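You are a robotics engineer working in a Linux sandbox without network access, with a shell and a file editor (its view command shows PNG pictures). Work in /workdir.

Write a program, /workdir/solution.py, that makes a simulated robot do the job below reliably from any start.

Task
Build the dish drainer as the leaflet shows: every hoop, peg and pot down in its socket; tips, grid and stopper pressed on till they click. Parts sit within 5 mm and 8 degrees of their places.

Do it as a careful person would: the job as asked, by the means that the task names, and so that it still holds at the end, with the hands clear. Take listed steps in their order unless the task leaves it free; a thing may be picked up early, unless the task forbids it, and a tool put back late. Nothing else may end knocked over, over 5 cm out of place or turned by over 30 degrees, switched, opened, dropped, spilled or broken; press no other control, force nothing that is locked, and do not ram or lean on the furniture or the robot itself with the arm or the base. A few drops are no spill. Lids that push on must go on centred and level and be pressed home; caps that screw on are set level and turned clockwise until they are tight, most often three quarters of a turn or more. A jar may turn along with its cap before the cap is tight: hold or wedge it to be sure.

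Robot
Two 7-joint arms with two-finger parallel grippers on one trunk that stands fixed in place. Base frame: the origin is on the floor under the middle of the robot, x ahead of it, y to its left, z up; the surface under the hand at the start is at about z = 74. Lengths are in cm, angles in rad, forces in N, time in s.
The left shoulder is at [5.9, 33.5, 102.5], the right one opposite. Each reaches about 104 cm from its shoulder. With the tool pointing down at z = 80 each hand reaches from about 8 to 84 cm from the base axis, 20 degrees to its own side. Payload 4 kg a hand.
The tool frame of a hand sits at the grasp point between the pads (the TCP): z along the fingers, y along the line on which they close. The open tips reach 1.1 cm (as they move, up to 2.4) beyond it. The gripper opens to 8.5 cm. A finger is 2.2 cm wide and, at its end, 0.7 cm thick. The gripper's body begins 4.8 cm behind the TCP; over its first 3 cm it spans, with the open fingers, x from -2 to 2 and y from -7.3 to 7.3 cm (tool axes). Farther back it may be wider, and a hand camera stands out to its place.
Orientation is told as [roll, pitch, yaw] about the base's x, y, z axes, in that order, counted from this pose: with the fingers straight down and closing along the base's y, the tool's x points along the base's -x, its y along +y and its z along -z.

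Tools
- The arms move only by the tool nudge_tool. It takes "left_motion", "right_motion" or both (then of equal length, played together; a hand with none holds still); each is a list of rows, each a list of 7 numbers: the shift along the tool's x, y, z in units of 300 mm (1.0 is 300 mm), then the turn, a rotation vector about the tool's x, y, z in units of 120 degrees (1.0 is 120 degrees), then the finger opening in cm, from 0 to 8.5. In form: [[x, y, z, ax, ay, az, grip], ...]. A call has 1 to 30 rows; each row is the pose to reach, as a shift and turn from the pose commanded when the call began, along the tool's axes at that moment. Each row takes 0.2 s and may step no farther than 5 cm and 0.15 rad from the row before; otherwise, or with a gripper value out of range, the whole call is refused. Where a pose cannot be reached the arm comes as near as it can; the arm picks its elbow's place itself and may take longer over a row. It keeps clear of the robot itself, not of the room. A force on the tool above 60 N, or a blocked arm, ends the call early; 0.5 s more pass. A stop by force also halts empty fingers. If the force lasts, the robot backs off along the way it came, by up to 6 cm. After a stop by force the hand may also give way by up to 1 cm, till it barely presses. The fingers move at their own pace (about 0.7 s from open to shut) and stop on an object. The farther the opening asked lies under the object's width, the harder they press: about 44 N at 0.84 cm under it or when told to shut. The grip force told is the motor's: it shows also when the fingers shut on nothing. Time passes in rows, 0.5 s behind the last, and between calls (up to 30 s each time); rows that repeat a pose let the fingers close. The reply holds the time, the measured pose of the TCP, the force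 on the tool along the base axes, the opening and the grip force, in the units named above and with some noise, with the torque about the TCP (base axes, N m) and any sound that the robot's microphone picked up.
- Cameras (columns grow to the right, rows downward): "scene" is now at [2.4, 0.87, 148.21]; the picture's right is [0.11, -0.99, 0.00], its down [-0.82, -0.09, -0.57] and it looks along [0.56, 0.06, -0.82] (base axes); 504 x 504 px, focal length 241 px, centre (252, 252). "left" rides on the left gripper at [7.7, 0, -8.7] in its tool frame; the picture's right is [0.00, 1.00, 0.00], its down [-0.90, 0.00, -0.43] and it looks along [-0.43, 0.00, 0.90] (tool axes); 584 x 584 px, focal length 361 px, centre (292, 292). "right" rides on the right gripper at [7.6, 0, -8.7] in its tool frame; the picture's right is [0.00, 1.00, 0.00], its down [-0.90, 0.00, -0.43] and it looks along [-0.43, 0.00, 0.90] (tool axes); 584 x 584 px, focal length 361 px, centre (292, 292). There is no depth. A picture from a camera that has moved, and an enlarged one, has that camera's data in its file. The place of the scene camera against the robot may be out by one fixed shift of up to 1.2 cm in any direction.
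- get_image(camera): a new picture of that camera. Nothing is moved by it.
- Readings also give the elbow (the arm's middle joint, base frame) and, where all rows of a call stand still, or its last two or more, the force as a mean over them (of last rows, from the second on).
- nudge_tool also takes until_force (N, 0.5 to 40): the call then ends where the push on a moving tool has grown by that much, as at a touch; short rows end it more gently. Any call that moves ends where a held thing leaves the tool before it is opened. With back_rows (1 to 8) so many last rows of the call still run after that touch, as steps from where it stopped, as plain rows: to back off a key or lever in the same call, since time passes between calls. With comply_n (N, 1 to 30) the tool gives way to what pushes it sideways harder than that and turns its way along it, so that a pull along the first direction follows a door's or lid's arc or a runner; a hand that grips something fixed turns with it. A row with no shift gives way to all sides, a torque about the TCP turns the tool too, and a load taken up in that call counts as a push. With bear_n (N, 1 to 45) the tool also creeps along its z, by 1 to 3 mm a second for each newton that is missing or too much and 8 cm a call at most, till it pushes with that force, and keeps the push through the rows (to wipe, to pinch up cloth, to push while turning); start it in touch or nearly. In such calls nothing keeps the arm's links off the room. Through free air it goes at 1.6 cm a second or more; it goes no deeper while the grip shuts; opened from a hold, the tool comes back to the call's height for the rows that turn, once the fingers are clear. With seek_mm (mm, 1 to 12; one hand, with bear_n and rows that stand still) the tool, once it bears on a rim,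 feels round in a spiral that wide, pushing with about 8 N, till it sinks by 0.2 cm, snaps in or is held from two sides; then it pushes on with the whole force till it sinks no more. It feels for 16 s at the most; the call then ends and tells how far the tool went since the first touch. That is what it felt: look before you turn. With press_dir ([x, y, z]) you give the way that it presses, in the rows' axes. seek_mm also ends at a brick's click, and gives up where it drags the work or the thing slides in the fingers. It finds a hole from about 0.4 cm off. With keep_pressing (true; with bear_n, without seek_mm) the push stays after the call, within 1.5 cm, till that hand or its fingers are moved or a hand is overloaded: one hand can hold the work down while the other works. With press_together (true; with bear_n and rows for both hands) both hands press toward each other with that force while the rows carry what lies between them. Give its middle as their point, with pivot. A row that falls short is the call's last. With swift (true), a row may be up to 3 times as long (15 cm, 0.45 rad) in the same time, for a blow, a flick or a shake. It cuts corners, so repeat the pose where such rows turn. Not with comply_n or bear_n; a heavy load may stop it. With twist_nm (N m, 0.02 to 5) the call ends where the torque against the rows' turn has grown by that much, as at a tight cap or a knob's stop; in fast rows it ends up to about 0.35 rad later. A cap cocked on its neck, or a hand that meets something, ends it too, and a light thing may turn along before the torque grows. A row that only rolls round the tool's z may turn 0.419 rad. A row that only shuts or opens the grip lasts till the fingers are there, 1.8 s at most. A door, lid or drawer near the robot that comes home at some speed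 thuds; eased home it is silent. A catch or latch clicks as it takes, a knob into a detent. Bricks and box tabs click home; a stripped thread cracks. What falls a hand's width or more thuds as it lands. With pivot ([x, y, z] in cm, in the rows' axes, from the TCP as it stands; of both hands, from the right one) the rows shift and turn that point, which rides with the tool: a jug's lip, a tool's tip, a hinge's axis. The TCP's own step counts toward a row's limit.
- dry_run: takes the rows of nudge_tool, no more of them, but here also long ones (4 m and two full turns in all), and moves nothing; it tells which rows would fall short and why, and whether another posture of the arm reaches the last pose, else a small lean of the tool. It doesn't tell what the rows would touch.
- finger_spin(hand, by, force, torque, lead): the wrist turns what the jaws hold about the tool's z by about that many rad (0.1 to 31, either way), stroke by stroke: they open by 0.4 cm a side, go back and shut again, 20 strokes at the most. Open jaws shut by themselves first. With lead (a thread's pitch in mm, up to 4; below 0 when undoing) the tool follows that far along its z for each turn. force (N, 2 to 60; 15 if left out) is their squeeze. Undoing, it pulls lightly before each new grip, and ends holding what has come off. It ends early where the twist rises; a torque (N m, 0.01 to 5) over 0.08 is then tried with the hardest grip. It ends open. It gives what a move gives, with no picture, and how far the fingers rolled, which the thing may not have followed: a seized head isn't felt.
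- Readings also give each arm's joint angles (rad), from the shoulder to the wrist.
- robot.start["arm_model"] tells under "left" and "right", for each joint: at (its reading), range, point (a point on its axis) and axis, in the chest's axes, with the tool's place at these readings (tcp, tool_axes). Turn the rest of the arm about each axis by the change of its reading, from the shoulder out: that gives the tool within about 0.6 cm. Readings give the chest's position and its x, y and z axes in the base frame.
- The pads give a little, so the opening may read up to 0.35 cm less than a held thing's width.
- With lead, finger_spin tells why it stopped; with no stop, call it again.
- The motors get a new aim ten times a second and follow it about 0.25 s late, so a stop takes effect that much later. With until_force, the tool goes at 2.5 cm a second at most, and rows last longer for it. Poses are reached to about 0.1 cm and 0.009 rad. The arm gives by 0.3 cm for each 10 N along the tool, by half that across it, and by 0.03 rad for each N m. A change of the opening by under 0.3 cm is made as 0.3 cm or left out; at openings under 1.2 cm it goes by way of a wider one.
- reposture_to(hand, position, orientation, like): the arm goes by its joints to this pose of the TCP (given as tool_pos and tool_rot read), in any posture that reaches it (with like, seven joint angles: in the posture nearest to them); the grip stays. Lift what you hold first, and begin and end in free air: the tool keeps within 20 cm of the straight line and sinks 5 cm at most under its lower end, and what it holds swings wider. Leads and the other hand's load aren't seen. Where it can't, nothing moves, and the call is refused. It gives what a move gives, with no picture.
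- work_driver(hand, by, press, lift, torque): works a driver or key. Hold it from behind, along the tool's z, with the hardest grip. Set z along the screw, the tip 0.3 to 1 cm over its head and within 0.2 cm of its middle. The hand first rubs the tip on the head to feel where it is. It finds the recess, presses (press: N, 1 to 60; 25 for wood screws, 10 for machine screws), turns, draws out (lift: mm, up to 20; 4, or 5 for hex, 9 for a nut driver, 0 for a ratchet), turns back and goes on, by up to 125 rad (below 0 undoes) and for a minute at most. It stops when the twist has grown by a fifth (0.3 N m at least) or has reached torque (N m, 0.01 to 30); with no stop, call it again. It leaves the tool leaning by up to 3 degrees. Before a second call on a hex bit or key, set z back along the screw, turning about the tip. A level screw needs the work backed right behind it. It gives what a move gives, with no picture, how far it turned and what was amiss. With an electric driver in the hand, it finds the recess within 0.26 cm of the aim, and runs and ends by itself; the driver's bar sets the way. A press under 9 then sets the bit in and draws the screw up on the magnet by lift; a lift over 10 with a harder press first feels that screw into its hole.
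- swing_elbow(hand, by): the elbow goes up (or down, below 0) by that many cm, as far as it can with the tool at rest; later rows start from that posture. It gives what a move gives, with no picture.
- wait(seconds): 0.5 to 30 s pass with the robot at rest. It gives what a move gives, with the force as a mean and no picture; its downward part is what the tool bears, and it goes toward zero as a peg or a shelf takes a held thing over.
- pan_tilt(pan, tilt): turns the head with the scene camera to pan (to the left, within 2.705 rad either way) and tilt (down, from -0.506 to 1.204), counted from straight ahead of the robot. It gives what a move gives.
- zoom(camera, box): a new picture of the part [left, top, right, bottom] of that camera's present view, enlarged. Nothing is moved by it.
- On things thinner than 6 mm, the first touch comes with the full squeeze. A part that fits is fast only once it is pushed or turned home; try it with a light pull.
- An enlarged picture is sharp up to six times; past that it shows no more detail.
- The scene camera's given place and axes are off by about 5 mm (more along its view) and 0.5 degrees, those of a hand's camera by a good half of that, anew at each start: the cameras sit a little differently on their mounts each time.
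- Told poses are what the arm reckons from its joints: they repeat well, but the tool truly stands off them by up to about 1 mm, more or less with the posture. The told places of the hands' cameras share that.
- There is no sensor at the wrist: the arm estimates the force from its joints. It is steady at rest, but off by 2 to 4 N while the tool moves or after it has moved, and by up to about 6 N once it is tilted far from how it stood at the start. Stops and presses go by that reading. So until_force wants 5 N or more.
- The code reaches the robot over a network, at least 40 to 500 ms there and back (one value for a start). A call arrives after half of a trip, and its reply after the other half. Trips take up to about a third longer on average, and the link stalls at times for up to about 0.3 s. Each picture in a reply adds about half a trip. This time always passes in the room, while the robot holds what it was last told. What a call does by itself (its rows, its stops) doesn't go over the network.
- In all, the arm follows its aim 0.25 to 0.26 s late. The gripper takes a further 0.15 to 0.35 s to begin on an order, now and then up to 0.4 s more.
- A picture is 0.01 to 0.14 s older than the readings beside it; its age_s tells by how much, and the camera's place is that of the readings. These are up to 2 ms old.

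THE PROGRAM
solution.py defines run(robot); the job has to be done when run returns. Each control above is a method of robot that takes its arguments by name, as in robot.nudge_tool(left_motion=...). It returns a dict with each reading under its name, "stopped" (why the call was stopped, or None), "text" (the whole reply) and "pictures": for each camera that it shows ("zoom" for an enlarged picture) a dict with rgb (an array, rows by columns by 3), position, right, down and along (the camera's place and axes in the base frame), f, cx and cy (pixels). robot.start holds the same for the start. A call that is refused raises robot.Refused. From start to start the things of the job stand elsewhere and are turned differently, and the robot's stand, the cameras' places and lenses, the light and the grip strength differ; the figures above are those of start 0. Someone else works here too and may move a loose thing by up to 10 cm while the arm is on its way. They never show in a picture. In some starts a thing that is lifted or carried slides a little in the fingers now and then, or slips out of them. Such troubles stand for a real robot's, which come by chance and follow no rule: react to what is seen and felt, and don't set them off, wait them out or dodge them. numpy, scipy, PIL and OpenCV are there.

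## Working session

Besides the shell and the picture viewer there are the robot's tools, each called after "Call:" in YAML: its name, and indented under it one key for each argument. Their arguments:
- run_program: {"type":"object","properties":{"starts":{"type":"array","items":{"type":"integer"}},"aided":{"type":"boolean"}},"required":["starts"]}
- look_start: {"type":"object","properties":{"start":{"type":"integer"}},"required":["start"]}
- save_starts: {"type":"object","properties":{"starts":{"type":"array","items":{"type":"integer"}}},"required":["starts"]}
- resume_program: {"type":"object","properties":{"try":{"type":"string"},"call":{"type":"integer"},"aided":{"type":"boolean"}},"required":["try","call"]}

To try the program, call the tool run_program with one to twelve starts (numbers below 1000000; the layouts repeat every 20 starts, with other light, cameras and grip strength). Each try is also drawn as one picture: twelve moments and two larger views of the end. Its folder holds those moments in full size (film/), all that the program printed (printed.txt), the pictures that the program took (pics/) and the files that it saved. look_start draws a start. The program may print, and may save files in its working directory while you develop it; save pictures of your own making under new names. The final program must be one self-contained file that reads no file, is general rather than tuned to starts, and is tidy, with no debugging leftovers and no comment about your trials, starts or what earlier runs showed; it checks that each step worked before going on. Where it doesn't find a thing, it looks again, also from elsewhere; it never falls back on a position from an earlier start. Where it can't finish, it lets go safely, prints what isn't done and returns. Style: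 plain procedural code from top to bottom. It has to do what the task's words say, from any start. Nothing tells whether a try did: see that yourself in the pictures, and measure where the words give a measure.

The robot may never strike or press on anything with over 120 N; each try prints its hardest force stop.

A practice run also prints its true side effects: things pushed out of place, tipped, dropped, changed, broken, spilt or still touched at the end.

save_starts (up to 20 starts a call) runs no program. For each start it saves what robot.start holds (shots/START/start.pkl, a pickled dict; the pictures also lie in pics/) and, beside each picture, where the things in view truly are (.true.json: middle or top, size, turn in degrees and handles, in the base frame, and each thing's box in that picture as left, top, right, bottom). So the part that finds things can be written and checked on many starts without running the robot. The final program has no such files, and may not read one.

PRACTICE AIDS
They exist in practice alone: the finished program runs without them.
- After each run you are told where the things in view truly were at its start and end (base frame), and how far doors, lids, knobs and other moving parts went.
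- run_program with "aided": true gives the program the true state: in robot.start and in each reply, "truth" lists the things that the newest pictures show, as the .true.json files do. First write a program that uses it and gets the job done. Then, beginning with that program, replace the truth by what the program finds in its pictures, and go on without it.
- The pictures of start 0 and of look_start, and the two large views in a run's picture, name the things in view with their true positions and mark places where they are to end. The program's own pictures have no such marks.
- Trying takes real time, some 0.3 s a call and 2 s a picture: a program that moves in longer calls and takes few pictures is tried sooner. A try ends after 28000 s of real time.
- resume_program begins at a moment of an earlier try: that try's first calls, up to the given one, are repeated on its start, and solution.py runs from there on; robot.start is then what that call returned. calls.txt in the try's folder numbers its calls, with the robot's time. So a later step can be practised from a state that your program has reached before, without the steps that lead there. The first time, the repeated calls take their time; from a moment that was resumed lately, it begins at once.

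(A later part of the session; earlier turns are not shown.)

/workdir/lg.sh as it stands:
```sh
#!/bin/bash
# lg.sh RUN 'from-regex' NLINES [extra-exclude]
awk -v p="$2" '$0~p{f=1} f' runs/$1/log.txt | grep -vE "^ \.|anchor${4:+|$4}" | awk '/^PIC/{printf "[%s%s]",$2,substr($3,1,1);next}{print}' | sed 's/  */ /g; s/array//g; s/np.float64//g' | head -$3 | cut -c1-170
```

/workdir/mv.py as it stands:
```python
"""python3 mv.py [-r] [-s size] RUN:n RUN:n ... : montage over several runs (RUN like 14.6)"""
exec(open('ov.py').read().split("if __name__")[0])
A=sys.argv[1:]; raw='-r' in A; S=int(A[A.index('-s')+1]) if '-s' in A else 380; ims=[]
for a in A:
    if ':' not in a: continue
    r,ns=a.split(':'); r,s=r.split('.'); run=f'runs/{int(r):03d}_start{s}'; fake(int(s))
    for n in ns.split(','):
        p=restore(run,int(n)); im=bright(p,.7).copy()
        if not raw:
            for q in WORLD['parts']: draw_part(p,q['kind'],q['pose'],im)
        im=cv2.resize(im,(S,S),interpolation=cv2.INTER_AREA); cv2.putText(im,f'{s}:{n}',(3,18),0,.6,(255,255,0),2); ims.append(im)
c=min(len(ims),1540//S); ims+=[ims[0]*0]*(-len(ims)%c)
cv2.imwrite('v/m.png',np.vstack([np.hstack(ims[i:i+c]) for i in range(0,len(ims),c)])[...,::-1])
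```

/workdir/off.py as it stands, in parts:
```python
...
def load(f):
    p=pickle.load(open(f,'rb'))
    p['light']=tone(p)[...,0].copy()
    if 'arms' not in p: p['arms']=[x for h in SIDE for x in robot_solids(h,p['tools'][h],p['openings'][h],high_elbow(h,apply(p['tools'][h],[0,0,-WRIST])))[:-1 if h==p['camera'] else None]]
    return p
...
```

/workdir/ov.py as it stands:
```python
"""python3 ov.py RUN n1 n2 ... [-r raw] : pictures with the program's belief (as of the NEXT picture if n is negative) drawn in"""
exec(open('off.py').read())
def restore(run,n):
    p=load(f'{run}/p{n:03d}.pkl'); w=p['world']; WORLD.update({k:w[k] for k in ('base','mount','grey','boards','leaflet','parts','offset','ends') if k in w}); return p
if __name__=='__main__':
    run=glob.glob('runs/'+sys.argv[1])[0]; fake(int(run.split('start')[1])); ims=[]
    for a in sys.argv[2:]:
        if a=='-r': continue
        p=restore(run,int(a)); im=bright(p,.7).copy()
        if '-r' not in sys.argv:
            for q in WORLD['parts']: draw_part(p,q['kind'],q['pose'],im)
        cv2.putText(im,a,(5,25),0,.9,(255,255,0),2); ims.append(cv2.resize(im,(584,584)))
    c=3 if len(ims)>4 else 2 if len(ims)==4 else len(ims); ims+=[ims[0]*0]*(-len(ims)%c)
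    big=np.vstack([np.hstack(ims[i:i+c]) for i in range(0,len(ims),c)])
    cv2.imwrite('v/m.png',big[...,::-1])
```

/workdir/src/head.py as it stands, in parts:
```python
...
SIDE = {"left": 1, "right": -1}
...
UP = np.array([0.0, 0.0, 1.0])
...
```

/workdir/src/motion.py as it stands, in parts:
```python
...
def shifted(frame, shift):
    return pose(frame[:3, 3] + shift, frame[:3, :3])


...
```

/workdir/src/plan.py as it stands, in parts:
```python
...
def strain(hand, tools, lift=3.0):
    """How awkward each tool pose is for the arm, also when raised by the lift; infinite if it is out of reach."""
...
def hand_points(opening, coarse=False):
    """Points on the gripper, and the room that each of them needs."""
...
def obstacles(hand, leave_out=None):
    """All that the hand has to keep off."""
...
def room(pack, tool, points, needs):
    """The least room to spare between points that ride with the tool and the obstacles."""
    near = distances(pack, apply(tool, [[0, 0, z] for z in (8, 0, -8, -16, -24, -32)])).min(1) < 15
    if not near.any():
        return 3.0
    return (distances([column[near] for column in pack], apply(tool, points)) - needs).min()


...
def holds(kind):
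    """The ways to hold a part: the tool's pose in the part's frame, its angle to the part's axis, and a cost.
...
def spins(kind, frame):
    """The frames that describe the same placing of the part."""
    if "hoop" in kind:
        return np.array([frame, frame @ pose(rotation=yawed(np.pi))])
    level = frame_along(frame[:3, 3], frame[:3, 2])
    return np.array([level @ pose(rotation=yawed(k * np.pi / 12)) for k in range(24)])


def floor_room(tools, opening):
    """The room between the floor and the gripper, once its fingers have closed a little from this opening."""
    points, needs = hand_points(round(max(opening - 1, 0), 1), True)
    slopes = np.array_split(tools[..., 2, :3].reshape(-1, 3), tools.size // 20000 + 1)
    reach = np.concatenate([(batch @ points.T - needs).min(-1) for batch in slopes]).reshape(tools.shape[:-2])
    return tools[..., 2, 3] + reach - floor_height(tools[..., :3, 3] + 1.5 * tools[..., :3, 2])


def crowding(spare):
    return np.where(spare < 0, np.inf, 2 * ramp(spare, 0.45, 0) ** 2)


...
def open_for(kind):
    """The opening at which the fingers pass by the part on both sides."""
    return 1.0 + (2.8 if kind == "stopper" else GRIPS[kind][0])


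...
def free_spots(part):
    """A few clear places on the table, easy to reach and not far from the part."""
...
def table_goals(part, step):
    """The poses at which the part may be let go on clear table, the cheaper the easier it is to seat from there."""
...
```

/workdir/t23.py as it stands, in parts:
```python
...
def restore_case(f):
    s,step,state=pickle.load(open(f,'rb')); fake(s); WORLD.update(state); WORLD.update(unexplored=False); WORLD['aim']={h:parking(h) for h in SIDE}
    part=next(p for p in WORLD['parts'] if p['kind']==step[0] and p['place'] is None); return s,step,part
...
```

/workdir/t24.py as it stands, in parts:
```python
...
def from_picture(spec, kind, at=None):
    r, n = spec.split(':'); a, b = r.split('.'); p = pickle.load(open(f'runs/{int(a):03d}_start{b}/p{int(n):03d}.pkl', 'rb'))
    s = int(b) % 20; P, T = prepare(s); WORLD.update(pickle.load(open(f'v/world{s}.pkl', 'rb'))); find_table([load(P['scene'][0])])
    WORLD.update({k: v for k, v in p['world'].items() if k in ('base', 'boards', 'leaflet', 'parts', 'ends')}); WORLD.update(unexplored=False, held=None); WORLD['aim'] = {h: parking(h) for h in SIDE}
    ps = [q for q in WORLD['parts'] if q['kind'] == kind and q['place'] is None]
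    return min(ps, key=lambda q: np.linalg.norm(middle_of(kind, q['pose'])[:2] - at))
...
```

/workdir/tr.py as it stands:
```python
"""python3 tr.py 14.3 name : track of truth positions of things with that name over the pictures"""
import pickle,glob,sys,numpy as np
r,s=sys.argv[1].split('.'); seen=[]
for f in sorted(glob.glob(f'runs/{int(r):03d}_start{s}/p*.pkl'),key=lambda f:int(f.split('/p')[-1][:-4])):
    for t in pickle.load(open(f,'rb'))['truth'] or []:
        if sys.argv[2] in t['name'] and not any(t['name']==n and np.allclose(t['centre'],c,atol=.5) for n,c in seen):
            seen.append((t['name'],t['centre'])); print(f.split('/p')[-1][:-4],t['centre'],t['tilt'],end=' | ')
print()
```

View /workdir/v/m.png

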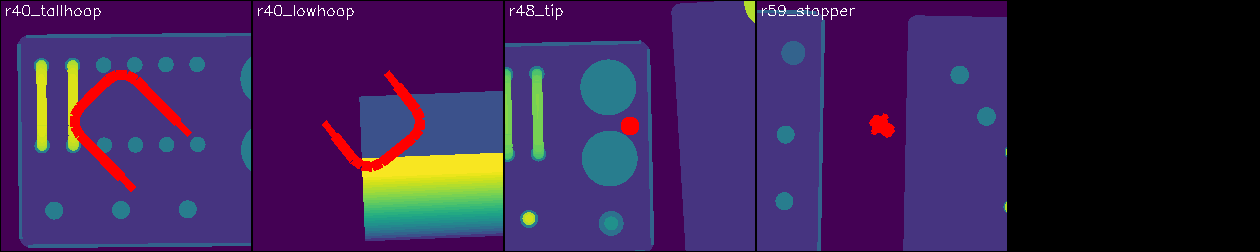

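```bash
cd /workdir && ./lg.sh 019_start40 "examined tall hoop .0.76, 0.76" 75 "elbow|correction| fit |^base" | sed 's/\[[0-9]*[slr]\]//g' | cut -c1-125 | awk '!s[$0]++' | head -48
cat > t25.py <<'EOF'
exec(open('t23.py').read().split("if __name__=='__main__':\n    ims")[0])
s,step,part=restore_case('v/noway_r59_stopper_0.pkl'); kind='stopper'
grips,ang,hc=holds(kind); grasps=spins(kind,part['pose'])[None]@grips[:,None]
fl=floor_room(grasps,open_for(kind)); print(len(grips),(fl>0).sum())
for hand in SIDE:
    c=strain(hand,grasps,11)+6*grasps[...,2,1]**2+hc[:,None]+crowding(fl); pack=obstacles(hand,part); body=hand_points(round(open_for(kind),1))
    idx=np.argwhere(c<25); print(hand,len(idx))
    R=[(round(float(min(room(pack,shifted(grasps[i,j],r*UP),*body) for r in (0,1.5,3.5,6))),2),round(float(c[i,j]),1),round(np.degrees(ang[i])),round(np.degrees(np.arccos(-grasps[i,j][2,2])))) for i,j in idx]
    print(sorted(R)[::-1][:12])
g,gc=table_goals(part,step); print(len(g),free_spots(part))
EOF
python3 t25.py
```

```text
examined tall hoop [0.76, 0.76] [78.72 67.49 74.61] 90 T [0.12 0.19 0.01] tilt 90/90
way ('left', False, 9.7, 'lean', ([30., 60.]), 'to', 0)
before grasp tall hoop [-0.11 -0.05 -0.01] 0.72 0.9 T [0.02 0.13 0. ] tilt 90/90
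 held tall hoop [0.76, 0.72, 0.65] [ 0.05 -0.04 0.06] 0.01 T [-0.13 0.02 0.07] tilt 0/0
 inserted tall hoop left 0.13
 clicked False 0.13
== ('tall hoop', 2) 1 572.5
checked ('tall hoop', 2) 0.3 0.85 rise 0.89 T [ 0.75 -0.07 -1.27] tilt 1/14
checked ('tall hoop', 2) 0.19 1.71 rise 0.19 T [-0.1 -3.6 0.12] tilt 2/4
checked ('tall hoop', 2) 0.13 1.71 rise 0.23 T [-0.04 -3.85 0.16] tilt 1/4
== ('tall hoop', 2) 2 581.6
hunt tall hoop [54.76 17.85 80.66]
examined tall hoop [0.78, 0.78] [52.45 15.49 76.31] 91 T [-0.05 0.09 0.11] tilt 91/91
way ('right', True, 6.1, 'lean', ([18., 0.]), 'to', 105)
before grasp tall hoop [-0.04 -0.05 0. ] 0.82 1.0 T [-0.09 0.04 0.11] tilt 91/91
== ('tall hoop', 2) 3 636.5
examined tall hoop [0.75, 0.81] [ 51.6 -48. 74.61] 90 T [-0.1 -0. 0.01] tilt 90/90
way ('right', False, 9.3, 'lean', ([40., 50.]), 'to', 0)
before grasp tall hoop [ 0. -0.01 -0.05] 0.76 1.0 T [-0.11 -0. 0.01] tilt 89/90
missed tall hoop 0.04057713737303459 2.21
== ('tall hoop', 2) 4 661.4
examined tall hoop [0.03, 0.43, 0.27, 0.77] [ 50.52 -54.66 74.6 ] 90 T [-0.18 0.04 -0. ] tilt 90/90
examined tall hoop [0.7, 0.7] [ 50.55 -54.67 74.62] 90 T [-0.15 0.03 0.02] tilt 90/90
way ('right', False, 9.0, 'lean', ([40., 50.]), 'to', 0)
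before grasp tall hoop [-0. -0.01 -0.05] 0.7 1.0 T [-0.15 0.01 0.02] tilt 89/90
 held tall hoop [0.87, 0.84, 0.78] [-0.16 -0.03 0.08] 0.01 T [ 0. 0.07 -0.19] tilt 1/1
 inserted tall hoop left -0.08
 clicked False -0.08
== ('tall hoop', 2) 5 713.9
checked ('tall hoop', 2) 0.83 1.65 rise 0.03 T [-0. 0.13 -0.03] tilt 1/1
== ('low hoop', 0) 0 713.9
way ('left', False, 2.3, 'lean', ([0., 0.]), 'to', 0)
before grasp low hoop [ 0.01 0.01 -0. ] 0.94 1.0 T [-0.05 0.11 -0.03] tilt 0/0
FORCED DROP low hoop
LOST low hoop [56.96 28.6 94.37]
== ('low hoop', 0) 1 737.8
hunt low hoop [56.96 28.6 94.37]
examined low hoop [0.03, 0.06, 0.17, 0.13, 0.14] [75.2 21.81 74.61] 90 T [-5.4 7.21 -0.29] t
examined low hoop [0.08, 0.13, 0.03, 0.19, 0.2] [79.53 17.11 76.21] 90 T [-1.07 2.51 1.31] tilt 90/90
examined low hoop [-0.0, 0.17, 0.12, 0.41, 0.64] [80.63 14.76 74.85] 90 T [ 0.03 0.16 -0.05] tilt 90/90
examined low hoop [0.74, 0.73, 0.22, 0.73, 0.12] [80.66 14.62 74.65] 90 T [ 0.06 0.02 -0.25] tilt 90/90
way None
== ('low hoop', 0) 2 808.0
examined low hoop [0.72, 0.72, 0.12, 0.73, 0.32] [80.68 14.56 74.58] 91 T [ 0.08 -0.04 -0.32] tilt 91/90
== ('low hoop', 0) 3 827.8
examined low hoop [0.72, 0.72, 0.14, 0.73, 0.38] [80.67 14.6 74.56] 91 T [ 0.07 -0. -0.34] tilt 91/90
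== ('low hoop', 0) 4 846.6
examined low hoop [0.72, 0.71, 0.12, 0.73, 0.38] [80.67 14.57 74.56] 91 T [ 0.07 -0.03 -0.34] tilt 91/90
317 20
left 20
[(-0.15, 3.6, -120, 7), (-0.15, 3.2, 120, 7), (-0.28, 2.6, -120, 7), (-0.28, 2.2, 120, 7), (-0.34, 5.1, -90, 23), (-0.34, 5.1, -90, 23), (-0.34, 4.2, 90, 23), (-0.34, 4.2, 90, 23), (-0.36, 3.5, -100, 13), (-0.36, 2.8, 100, 13), (-0.38, 2.9, -120, 7), (-0.38, 2.5, 120, 7)]
right 10
[(-0.15, 3.0, -120, 7), (-0.28, 2.0, -120, 7), (-0.34, 3.9, -90, 23), (-0.34, 3.9, -90, 23), (-0.36, 2.4, -100, 13), (-0.38, 2.3, -120, 7), (-0.4, 2.8, -110, 3), (-0.44, 2.6, -100, 13), (-0.48, 2.3, -110, 3), (-0.5, 3.3, -100, 13)]
481 [array([ 50., -52.,  74.]), array([ 44., -62.,  74.])]
```

```bash
cd /workdir
sed -n '/^def resting/,/^def find_base_roughly/p' src/parts.py | head -215; grep -n "MOVED brush" -B12 runs/019_start55/log.txt | grep -vE "^[0-9]+- \.|anchor" | cut -c1-140
```

```text
def resting(kind, rotation, position, floor):
    """The pose with this rotation, its middle over the position, and its lowest point on the floor."""
    frame = pose(-rotation @ [0, 0, HEIGHT[kind] / 2], rotation)
    return shifted(frame, [position[0], position[1], floor - lowest(kind, frame)])


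@functools.lru_cache(None)
def trial_rotations(kind, mode):
    """The turns to try for a part that is "standing", "resting" on something level, or lying "anyhow"."""
    rotations = []
    for tilt in np.radians({"standing": [0], "resting": RESTS[kind], "anyhow": range(0, 181, 15)}[mode]):
        count = max(round((8 if HEIGHT[kind] < 2 else 24) * np.sin(tilt)), 1)
        rolls = range(0, 180, 15) if "hoop" in kind and (mode == "anyhow" or tilt == 0) else [0]
        rotations += [yawed(2 * np.pi * k / count) @ turn([0, tilt, 0]) @ yawed(np.radians(roll))
                      for k in range(count) for roll in rolls]
    return rotations


def cover(picture, solids):
    """Where the solids show in the picture."""
    mask = np.zeros((picture["size"],) * 2, np.float32)
    view = inverse(eye(picture))
    for frame, half, radius in solids:
        local = apply(view @ frame, surface_points(half + 0.1, radius, max(radius / 2, half.max() / 3)))
        pixels = project(picture, local[local[:, 2] > 1], np.eye(4))
        if len(pixels) > 2:
            cv2.fillConvexPoly(mask, cv2.convexHull(pixels.astype(np.int32)), 1)
    return mask


def colour_volume(pictures, colour, xs, ys, zs):
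    """For each place in a block of space, how well the pictures agree that something unknown has the colour."""
    known = [solid for part in WORLD["parts"] for solid in part_solids(part["kind"], part["pose"])]
    known += [(frame, half + [0, 1, 1], radius) for frame, half, radius in leaflet_solids()[:1]]
    sums = np.full((len(zs), len(xs), len(ys), 2), [0, 0.4], np.float32)
    for picture in pictures:
        trust = 0.3 if colour == "white" and picture["camera"] != "scene" else 1.0
        free = trust * (1 - cover(picture, known + picture["arms"]))
        free[[0, -1]] = free[:, [0, -1]] = 0
        votes = np.dstack([free * colour_map(picture, colour), free])
        for layer, z in zip(sums, zs):
            layer += sample(votes, project(picture, level_grid(xs, ys, z)))
    return sums[..., 0] / sums[..., 1]


@functools.lru_cache(None)
def probe_points(kind):
    """Points within the part, and points a little outside it."""
    pack = packed(part_solids(kind, np.eye(4)))
    points = np.random.default_rng(0).uniform([-4.5, -7, -1.5], [4.5, 7, HEIGHT[kind] + 1.5], (30000, 3))
    depth = distances(pack, points).min(0)
    return points[(depth < -0.25) & (depth > -0.9)][:40], points[(depth > 0.9) & (depth < 1.4)][:60]


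def likely_places(kind, mode, pictures, around=None):
    """Yields the poses worth trying at each place where the colours suggest the part, the likeliest place first."""
    cell, pad, small = 0.5, 20, HEIGHT[kind] < 3
    low, high = ([15, WORLD["ends"][0]], [90, WORLD["ends"][1]]) if around is None else (around - 5, around + 5)
    xs, ys = (np.arange(low[k] - pad * cell, high[k] + pad * cell, cell) for k in (0, 1))
    zs = TABLE + 0.25 + np.arange(0, max(HEIGHT[kind], 5.3 * (not small)) + (5 if mode == "anyhow" else 1.5), cell)
    volume = colour_volume(pictures, COLOUR[kind], xs, ys, zs) ** 2
    grid = level_grid(xs[pad:-pad], ys[pad:-pad], TABLE)
    inner, outer = probe_points(kind)
    frames = [resting(kind, rotation, (0, 0), lift) for rotation in trial_rotations(kind, mode)
              for lift in ((0.4, 1.8) if mode == "anyhow" else (0.4,))]
    maps = []
    for frame in frames:
        shell = apply(frame, outer)
        shell = shell[(shell[:, 2] > 0.4) & (shell[:, 2] < zs[-1] - TABLE)]
        means = [sum(volume[min(k, len(zs) - 1), pad + i:i - pad, pad + j:j - pad]
                     for i, j, k in np.round((points - [0, 0, 0.25]) / cell).astype(int).tolist()) / len(points)
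                 for points in (apply(frame, inner), shell)]
        maps.append(means[0] - 0.8 * means[1])
    maps = np.array(maps) * (table_margin(grid) > 0)
    for ghost in [place for ghost_kind, place in WORLD["ghosts"] if ghost_kind == kind and around is None]:
        maps[:, np.linalg.norm((grid - ghost)[..., :2], axis=-1) < 3] = 0
    while maps.max() > 0.05:
        _, i, j = np.unravel_index(maps.argmax(), maps.shape)
        near = np.linalg.norm(grid - grid[i, j], axis=-1) < (1.6 if small or kind == "peg" else 3.0)
        scores, cells = maps[:, near].max(1), maps[:, near].argmax(1)
        chosen = [n for n in np.argsort(-scores) if small or scores[n] > 0.7 * scores.max()]
        if DEBUG: note("   place", kind, mode, round(float(scores.max()), 2), grid[i, j])
        yield [shifted(frames[n], grid[near][cells[n]]) for n in chosen[:18 if small or mode == "anyhow" else 4]]
        maps[:, near] = 0


def stands_in_holder(kind, frame):
    return ("hoop" in kind or kind == "peg") and tilt_of(frame) < 0.3


def best_of(fits):
    return max(fits, key=lambda fit: fit[0], default=(0.0, None))


def rest_pose(kind, mode, pictures, frames):
    """The best fit among the part's ways of resting that start from these poses, as (score, pose)."""
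    middle = middle_of(kind, frames[0])
    views = blockers([picture for picture in pictures if in_frame(picture, project(picture, middle), -20)])
    fixtures, anyhow = packed(fixture_solids()), mode == "anyhow"
    unsure = {TABLE + BOARD_TOP} if len(WORLD["boards"]) < 2 else set()

    def hovering(frame):
        return 0.0 if stands_in_holder(kind, frame) else distances(fixtures, apply(frame, SURFACE[kind])).min()

    def fitted(frame, rise, lean, reaches, strictness=0.4):
        prior = belief(frame, [2, 2, rise], [lean, lean, 0.5], pivot=middle_of(kind, frame))
        frame = fit_part(kind, views, prior, reaches)
        score, weight = match(kind, views, frame)
        score = score * min(1.0, weight / 0.6) - strictness * ramp(abs(hovering(frame)) - 0.8 * len(unsure), 0.15, 0.9)
        hollow = hollowness(kind, views, frame) if kind in MOUTH and score > 0.2 else 0.0
        if "pot" in kind and hollow + 0.3 * frame[2, 2] < 0:
            frame, hollow = frame @ pose([0, 0, HEIGHT[kind]], FINGERS_DOWN), -hollow
        return score + 0.08 * hollow, frame

    rough = [fitted(frame, *((1.0, 0.2, (1.2, 0.8, 0.5)) if anyhow else (0.4, 0.02, (0.9, 0.5))), 0.0) for frame in frames]
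    fits = []
    for score, frame in sorted(rough, key=lambda fit: -fit[0])[:3]:
        tilt = min(np.radians(RESTS[kind]), key=lambda rest: abs(rest - tilt_of(frame)))
        rotation = turn(unit(np.cross(UP, frame[:3, 2])) * (tilt - tilt_of(frame))) @ frame[:3, :3]
        middle = middle_of(kind, frame)
        floors = set(floor_height(box_round(middle, np.ptp(apply(frame, SURFACE[kind]), axis=0) / 2 + 0.5)))
        for floor in {TABLE + BOARD_TOP} if stands_in_holder(kind, frame) else floors | unsure:
            fits.append(fitted(resting(kind, rotation, middle, floor), 0.02, 0.003, (0.5, 0.3, 0.2)))
        if anyhow or score > 0.15 and (max(floors) > TABLE or unsure) and not stands_in_holder(kind, frame):
            score, frame = fitted(frame, 0.5, 0.6, (0.7, 0.5, 0.3, 0.3), 0.1)
            fits += [(score - 0.12, frame)] * anyhow
            for _ in range(2):
                score, frame = fitted(shifted(frame, -hovering(frame) * UP * (not unsure)), 0.06, 0.1, (0.3, 0.2))
            lean = max(np.abs(np.radians(RESTS[kind]) - tilt_of(frame)).min(), abs(frame[2, 1]) * ("hoop" in kind))
            if lean > (0.2 if kind in ("tip", "stopper") else 0.07):
                fits.append((score - 0.02, frame))
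    return best_of([fit for fit in fits if not taken(kind, fit[1])])


def taken(kind, frame):
    """Whether a part at this pose would be inside a known one."""
    solids = [solid for part in WORLD["parts"] for solid in part_solids(part["kind"], part["pose"])]
    return bool(solids) and np.mean(distances(packed(solids), apply(frame, probe_points(kind)[0])).min(0) < 0) > 0.3


def missing(kind):
    return COUNTS[kind] - sum(part["kind"] == kind for part in WORLD["parts"])


def search(kind, mode, pictures):
    """Adds the missing parts of the kind that the pictures show to the known ones."""
    fits = []
    for frames in itertools.islice(likely_places(kind, mode, pictures), missing(kind) + 5):
        fits.append(rest_pose(kind, mode, pictures, frames))
        if fits[-1][1] is not None: note("  fit", kind, round(fits[-1][0], 2), middle_of(kind, fits[-1][1]), round(np.degrees(tilt_of(fits[-1][1]))))
        if sum(score > SURE[COLOUR[kind]] - 0.05 for score, _ in fits) >= missing(kind):
            break
    for score, frame in sorted(fits, key=lambda fit: -fit[0]):
        if score > SURE[COLOUR[kind]] - 0.23 and missing(kind) and not taken(kind, frame):
            WORLD["parts"].append(dict(kind=kind, pose=frame, place=None, score=score))


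def take_stock(pictures):
    """Forgets the loose parts that the pictures do not bear out, and looks for all that are missing."""
    for part in [part for part in WORLD["parts"] if part["place"] is None]:
        views = blockers(pictures, part)
        frame = fit_part(part["kind"], views, belief(part["pose"], [0.3, 0.3, 0.02], [0.01] * 3), (0.5, 0.3))
        score, weight = match(part["kind"], views, frame)
        if weight > 0.5 and score < 0.35:
            note("  gone", part["kind"], middle_of(part["kind"], frame), round(score, 2))
            forget(part)
    for kind, mode in SEARCH_ORDER:
        if missing(kind):
            search(kind, mode, pictures)
            find_boards()


def seated_parts():
    return [part for part in WORLD["parts"] if part["place"] is not None]


def forget(part):
    WORLD["parts"] = [other for other in WORLD["parts"] if other is not part]


# ---------------------------------------------------------------- table, leaflet and boards

def note_grey(picture):
    """Takes the colour of the base's floor as this camera's grey."""
    floor = level_grid(np.arange(-14.0, 8), np.array([-4.0, -3, 3, 4, 5]), BASE_FLOOR).reshape(-1, 3)
    WORLD["grey"][picture["camera"]] = np.median(sample(tone(picture), project(picture, apply(WORLD["base"], floor))), 0)


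def find_table(pictures):
    """Maps how far each place is from the table's edge, and from anything that is not bare wood."""
    grid = level_grid(np.arange(0.0, 100), np.arange(-110.0, 110), TABLE)
    wood = np.zeros(grid.shape[:2])
    for picture in pictures:
        pixels = project(picture, grid)
        seen = sample(colour_map(picture, "wood") * (1 - cover(picture, picture["arms"])), pixels)
        wood = np.maximum(wood, seen * in_frame(picture, pixels))
    wood = cv2.morphologyEx((wood > 0.5).astype(np.uint8), cv2.MORPH_OPEN, np.ones((3, 3)))
    _, labels, sizes, _ = cv2.connectedComponentsWithStats(wood)
    top = np.zeros_like(wood)
    large = wood * (sizes[labels, 4] > 0.15 * sizes[1:, 4].max())
    cv2.fillConvexPoly(top, cv2.convexHull(cv2.findNonZero(large)), 1)
    WORLD["table"] = np.dstack([cv2.distanceTransform(np.pad(mask, 1), cv2.DIST_L2, 5)[1:-1, 1:-1]
                                for mask in (top, wood & top)])
    WORLD["ends"] = grid[0, np.flatnonzero(top.mean(0) > 0.3)[[0, -1]], 1]
    note("table ends", WORLD["ends"])


def table_margin(points, layer=0):
    return sample(WORLD["table"], np.asarray(points)[..., 1::-1] + [110.5, 0.5])[..., layer]


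def find_leaflet(picture):
    """The pose of the leaflet's lower edge, from its pale margin against the table and the wall."""
    paleness = tone(picture) @ np.float32([0.5, -1, -1])
    along = np.linspace(-1, 1, 25)
215-== ('stopper', 0) 4 348.8
216-PIC 63 scene
217-PIC 64 right
219-checked ('stopper', 0) 0.95 1.96 rise -0.07 
220-== ('tall hoop', 0) 0 348.8
222-  elbow right [-0.36 10.21  1.77] [0.1  5.41 0.53] 1.9 [ 0.06  0.06 -0.01] 
224-way ('left', False, 1.6, 'lean', array([0., 0.]), 'to', 0)
226:MOVED brush pot [ 54.4 -22.7  78.1] [array([ 57. , -17.4,  78.1])]
```

```bash
cd /workdir && grep -H "^MOVED" runs/01[4-9]_*/log.txt | grep -v "drying board" | sed 's/runs.//; s/.log.txt//; s/array//g; s/  */ /g' | cut -c1-120 | head -30; python3 tr.py 19.55 'brush pot' | cut -c1-300; grep -n "^PIC 5[0-9] \|^PIC 6[0-5] \|FORCED\|^==" runs/019_start55/log.txt | head -24 | tr '\n' ' ' | cut -c1-600; grep -H "before grasp" runs/01[4-9]_*/log.txt | awk -F'[][]' '{split($4,a," "); split($3,b," "); if (b[1]<0.4) print}' | sed 's/runs.//; s/.log.txt//;s/  */ /g' | cut -c1-130 | head
```

```text
019_start55:MOVED brush pot [ 54.4 -22.7 78.1] [([ 57. , -17.4, 78.1])]
019_start7:MOVED cutlery pot [-41.6 -39.8 2.7] [([ 42.7, -37.3, 79.7])]
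001 [57.0, -17.4, 78.1] 0 | 065 [54.4, -22.7, 78.1] 0 | 269 [54.7, 2.7, 81.1] 0 | 271 [54.8, 2.6, 78.0] 0 | 
75:== ('stopper', 0) 0 112.1 90:FORCED DROP stopper 93:== ('stopper', 0) 1 157.2 141:PIC 50 right 142:PIC 51 scene 146:PIC 52 right 157:== ('stopper', 0) 2 259.5 160:PIC 53 right 163:PIC 54 right 164:PIC 55 scene 168:PIC 56 right 179:== ('stopper', 0) 3 296.6 182:PIC 57 right 184:PIC 58 right 185:PIC 59 scene 189:PIC 60 right 198:PIC 61 scene 199:PIC 62 right 215:== ('stopper', 0) 4 348.8 216:PIC 63 scene 217:PIC 64 right 220:== ('tall hoop', 0) 0 348.8 227:PIC 65 left 246:== ('tall hoop', 0) 1 389.7 
014_start14:before grasp cutlery pot [0.05 0.1 0. ] 0.37 1.0 T [-0.33 1. 0.48] tilt 15/13
014_start2:before grasp peg [0.02 0.09 0. ] 0.0 0.35 T [ 25.69 -12.49 0. ] tilt 0/0
```

```bash
cd /workdir && python3 - <<'EOF'
import pickle,glob
out=[]
for f in sorted(glob.glob('runs/019_start55/p0[3-6]*.pkl')):
    p=pickle.load(open(f,'rb')); t=[x['centre'] for x in p['truth'] or [] if x['name']=='brush pot']
    if t: out.append((f[-7:-4],t[0][:2]))
print(out[-4:])
EOF
sed -n '195,226p' runs/019_start55/log.txt | sed 's/  */ /g; s/e \[[^]]*\] \[[^]]*\]//; s/q \[[^]]*\]//' | cut -c1-120; python3 mv.py -s 450 19.55:61,63
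```

```text
[('066', [54.4, -22.7]), ('067', [54.4, -22.7]), ('068', [54.4, -22.7]), ('069', [54.4, -22.7])]
 . 323.1 r [ 48.96 -42.99 88.44]  F [0.4, -3.5, -1.9] op 1.55  
 . 326.3 r [ 53.12 -19.61 88.32]  F [-2.4, -3.6, -0.7] op 1.55  
 . 329.5 r [55.67 -4.6 81.04]  F [-2.0, -2.5, 0.3] op 1.55  
PIC 61 scene
PIC 62 right
 anchor 0.5 18 0.38 1 [-0.01 0.02] [43.02 2.23]
 held stopper [0.64, 0.47, 0.39] [-0.15 -0.06 -0.1 ] 0.01 
 correction [-0.14 0.06 0.1 ] 0.006
 . 332.5 r [55.5 -4.59 80.08]  F [-0.2, -2.4, -0.3] op 1.55  
 . 335.5 r [55.54 -4.62 79.33]  F [-2.1, -2.7, 1.3] op 1.55  {'until_force': 7.5} row 10 (right hand): the force on the 
 inserted stopper left 0.44
 . 337.2 r [55.52 -4.63 79.02]  F [-1.3, -3.2, -2.8] op 1.55  
 . 338.8 r [55.53 -4.59 78.93]  F [-3.5, -3.3, 2.5] op 1.55  
 . 340.4 r [55.54 -4.6 78.92]  F [-5.6, -4.7, 9.1] op 1.55  
 . 342.0 r [55.53 -4.59 78.91]  F [-6.4, -4.8, 12.3] op 1.55  
 . 343.6 r [55.52 -4.66 78.83]  F [-6.9, -4.6, 18.1] op 1.55  ['heard: snap']
 . 345.2 r [55.52 -4.66 78.83]  F [-2.2, -1.1, -3.0] op 1.55  
 clicked True -0.06
 . 347.0 r [55.51 -4.66 78.82]  F [-2.1, -0.5, -2.5] op 2.21  
 . 348.8 r [55.53 -4.63 83.87]  F [-0.2, -2.2, -2.4] op 2.21  
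== ('stopper', 0) 4 348.8
PIC 63 scene
PIC 64 right
 anchor 0.5 17 0.0 0 [0. 0.] [43.02 2.24]
checked ('stopper', 0) 0.95 1.96 rise -0.07 
== ('tall hoop', 0) 0 348.8
 . 354.0 r [ 44.55 -35.67 94.14]  F [-1.2, -1.9, -0.9] op 2.21  
 elbow right [-0.36 10.21 1.77] [0.1 5.41 0.53] 1.9 [ 0.06 0.06 -0.01] 
 . 358.7 r [ 35.05 -62.98 103.05]  F [-0.2, 0.3, -2.6] op 2.21  
way ('left', False, 1.6, 'lean', array([0., 0.]), 'to', 0)
 . 362.6 l [36.44 33.75 96.48]  F [0.1, 0.7, 0.4] op 2.16  
MOVED brush pot [ 54.4 -22.7 78.1] [array([ 57. , -17.4, 78.1])]
```

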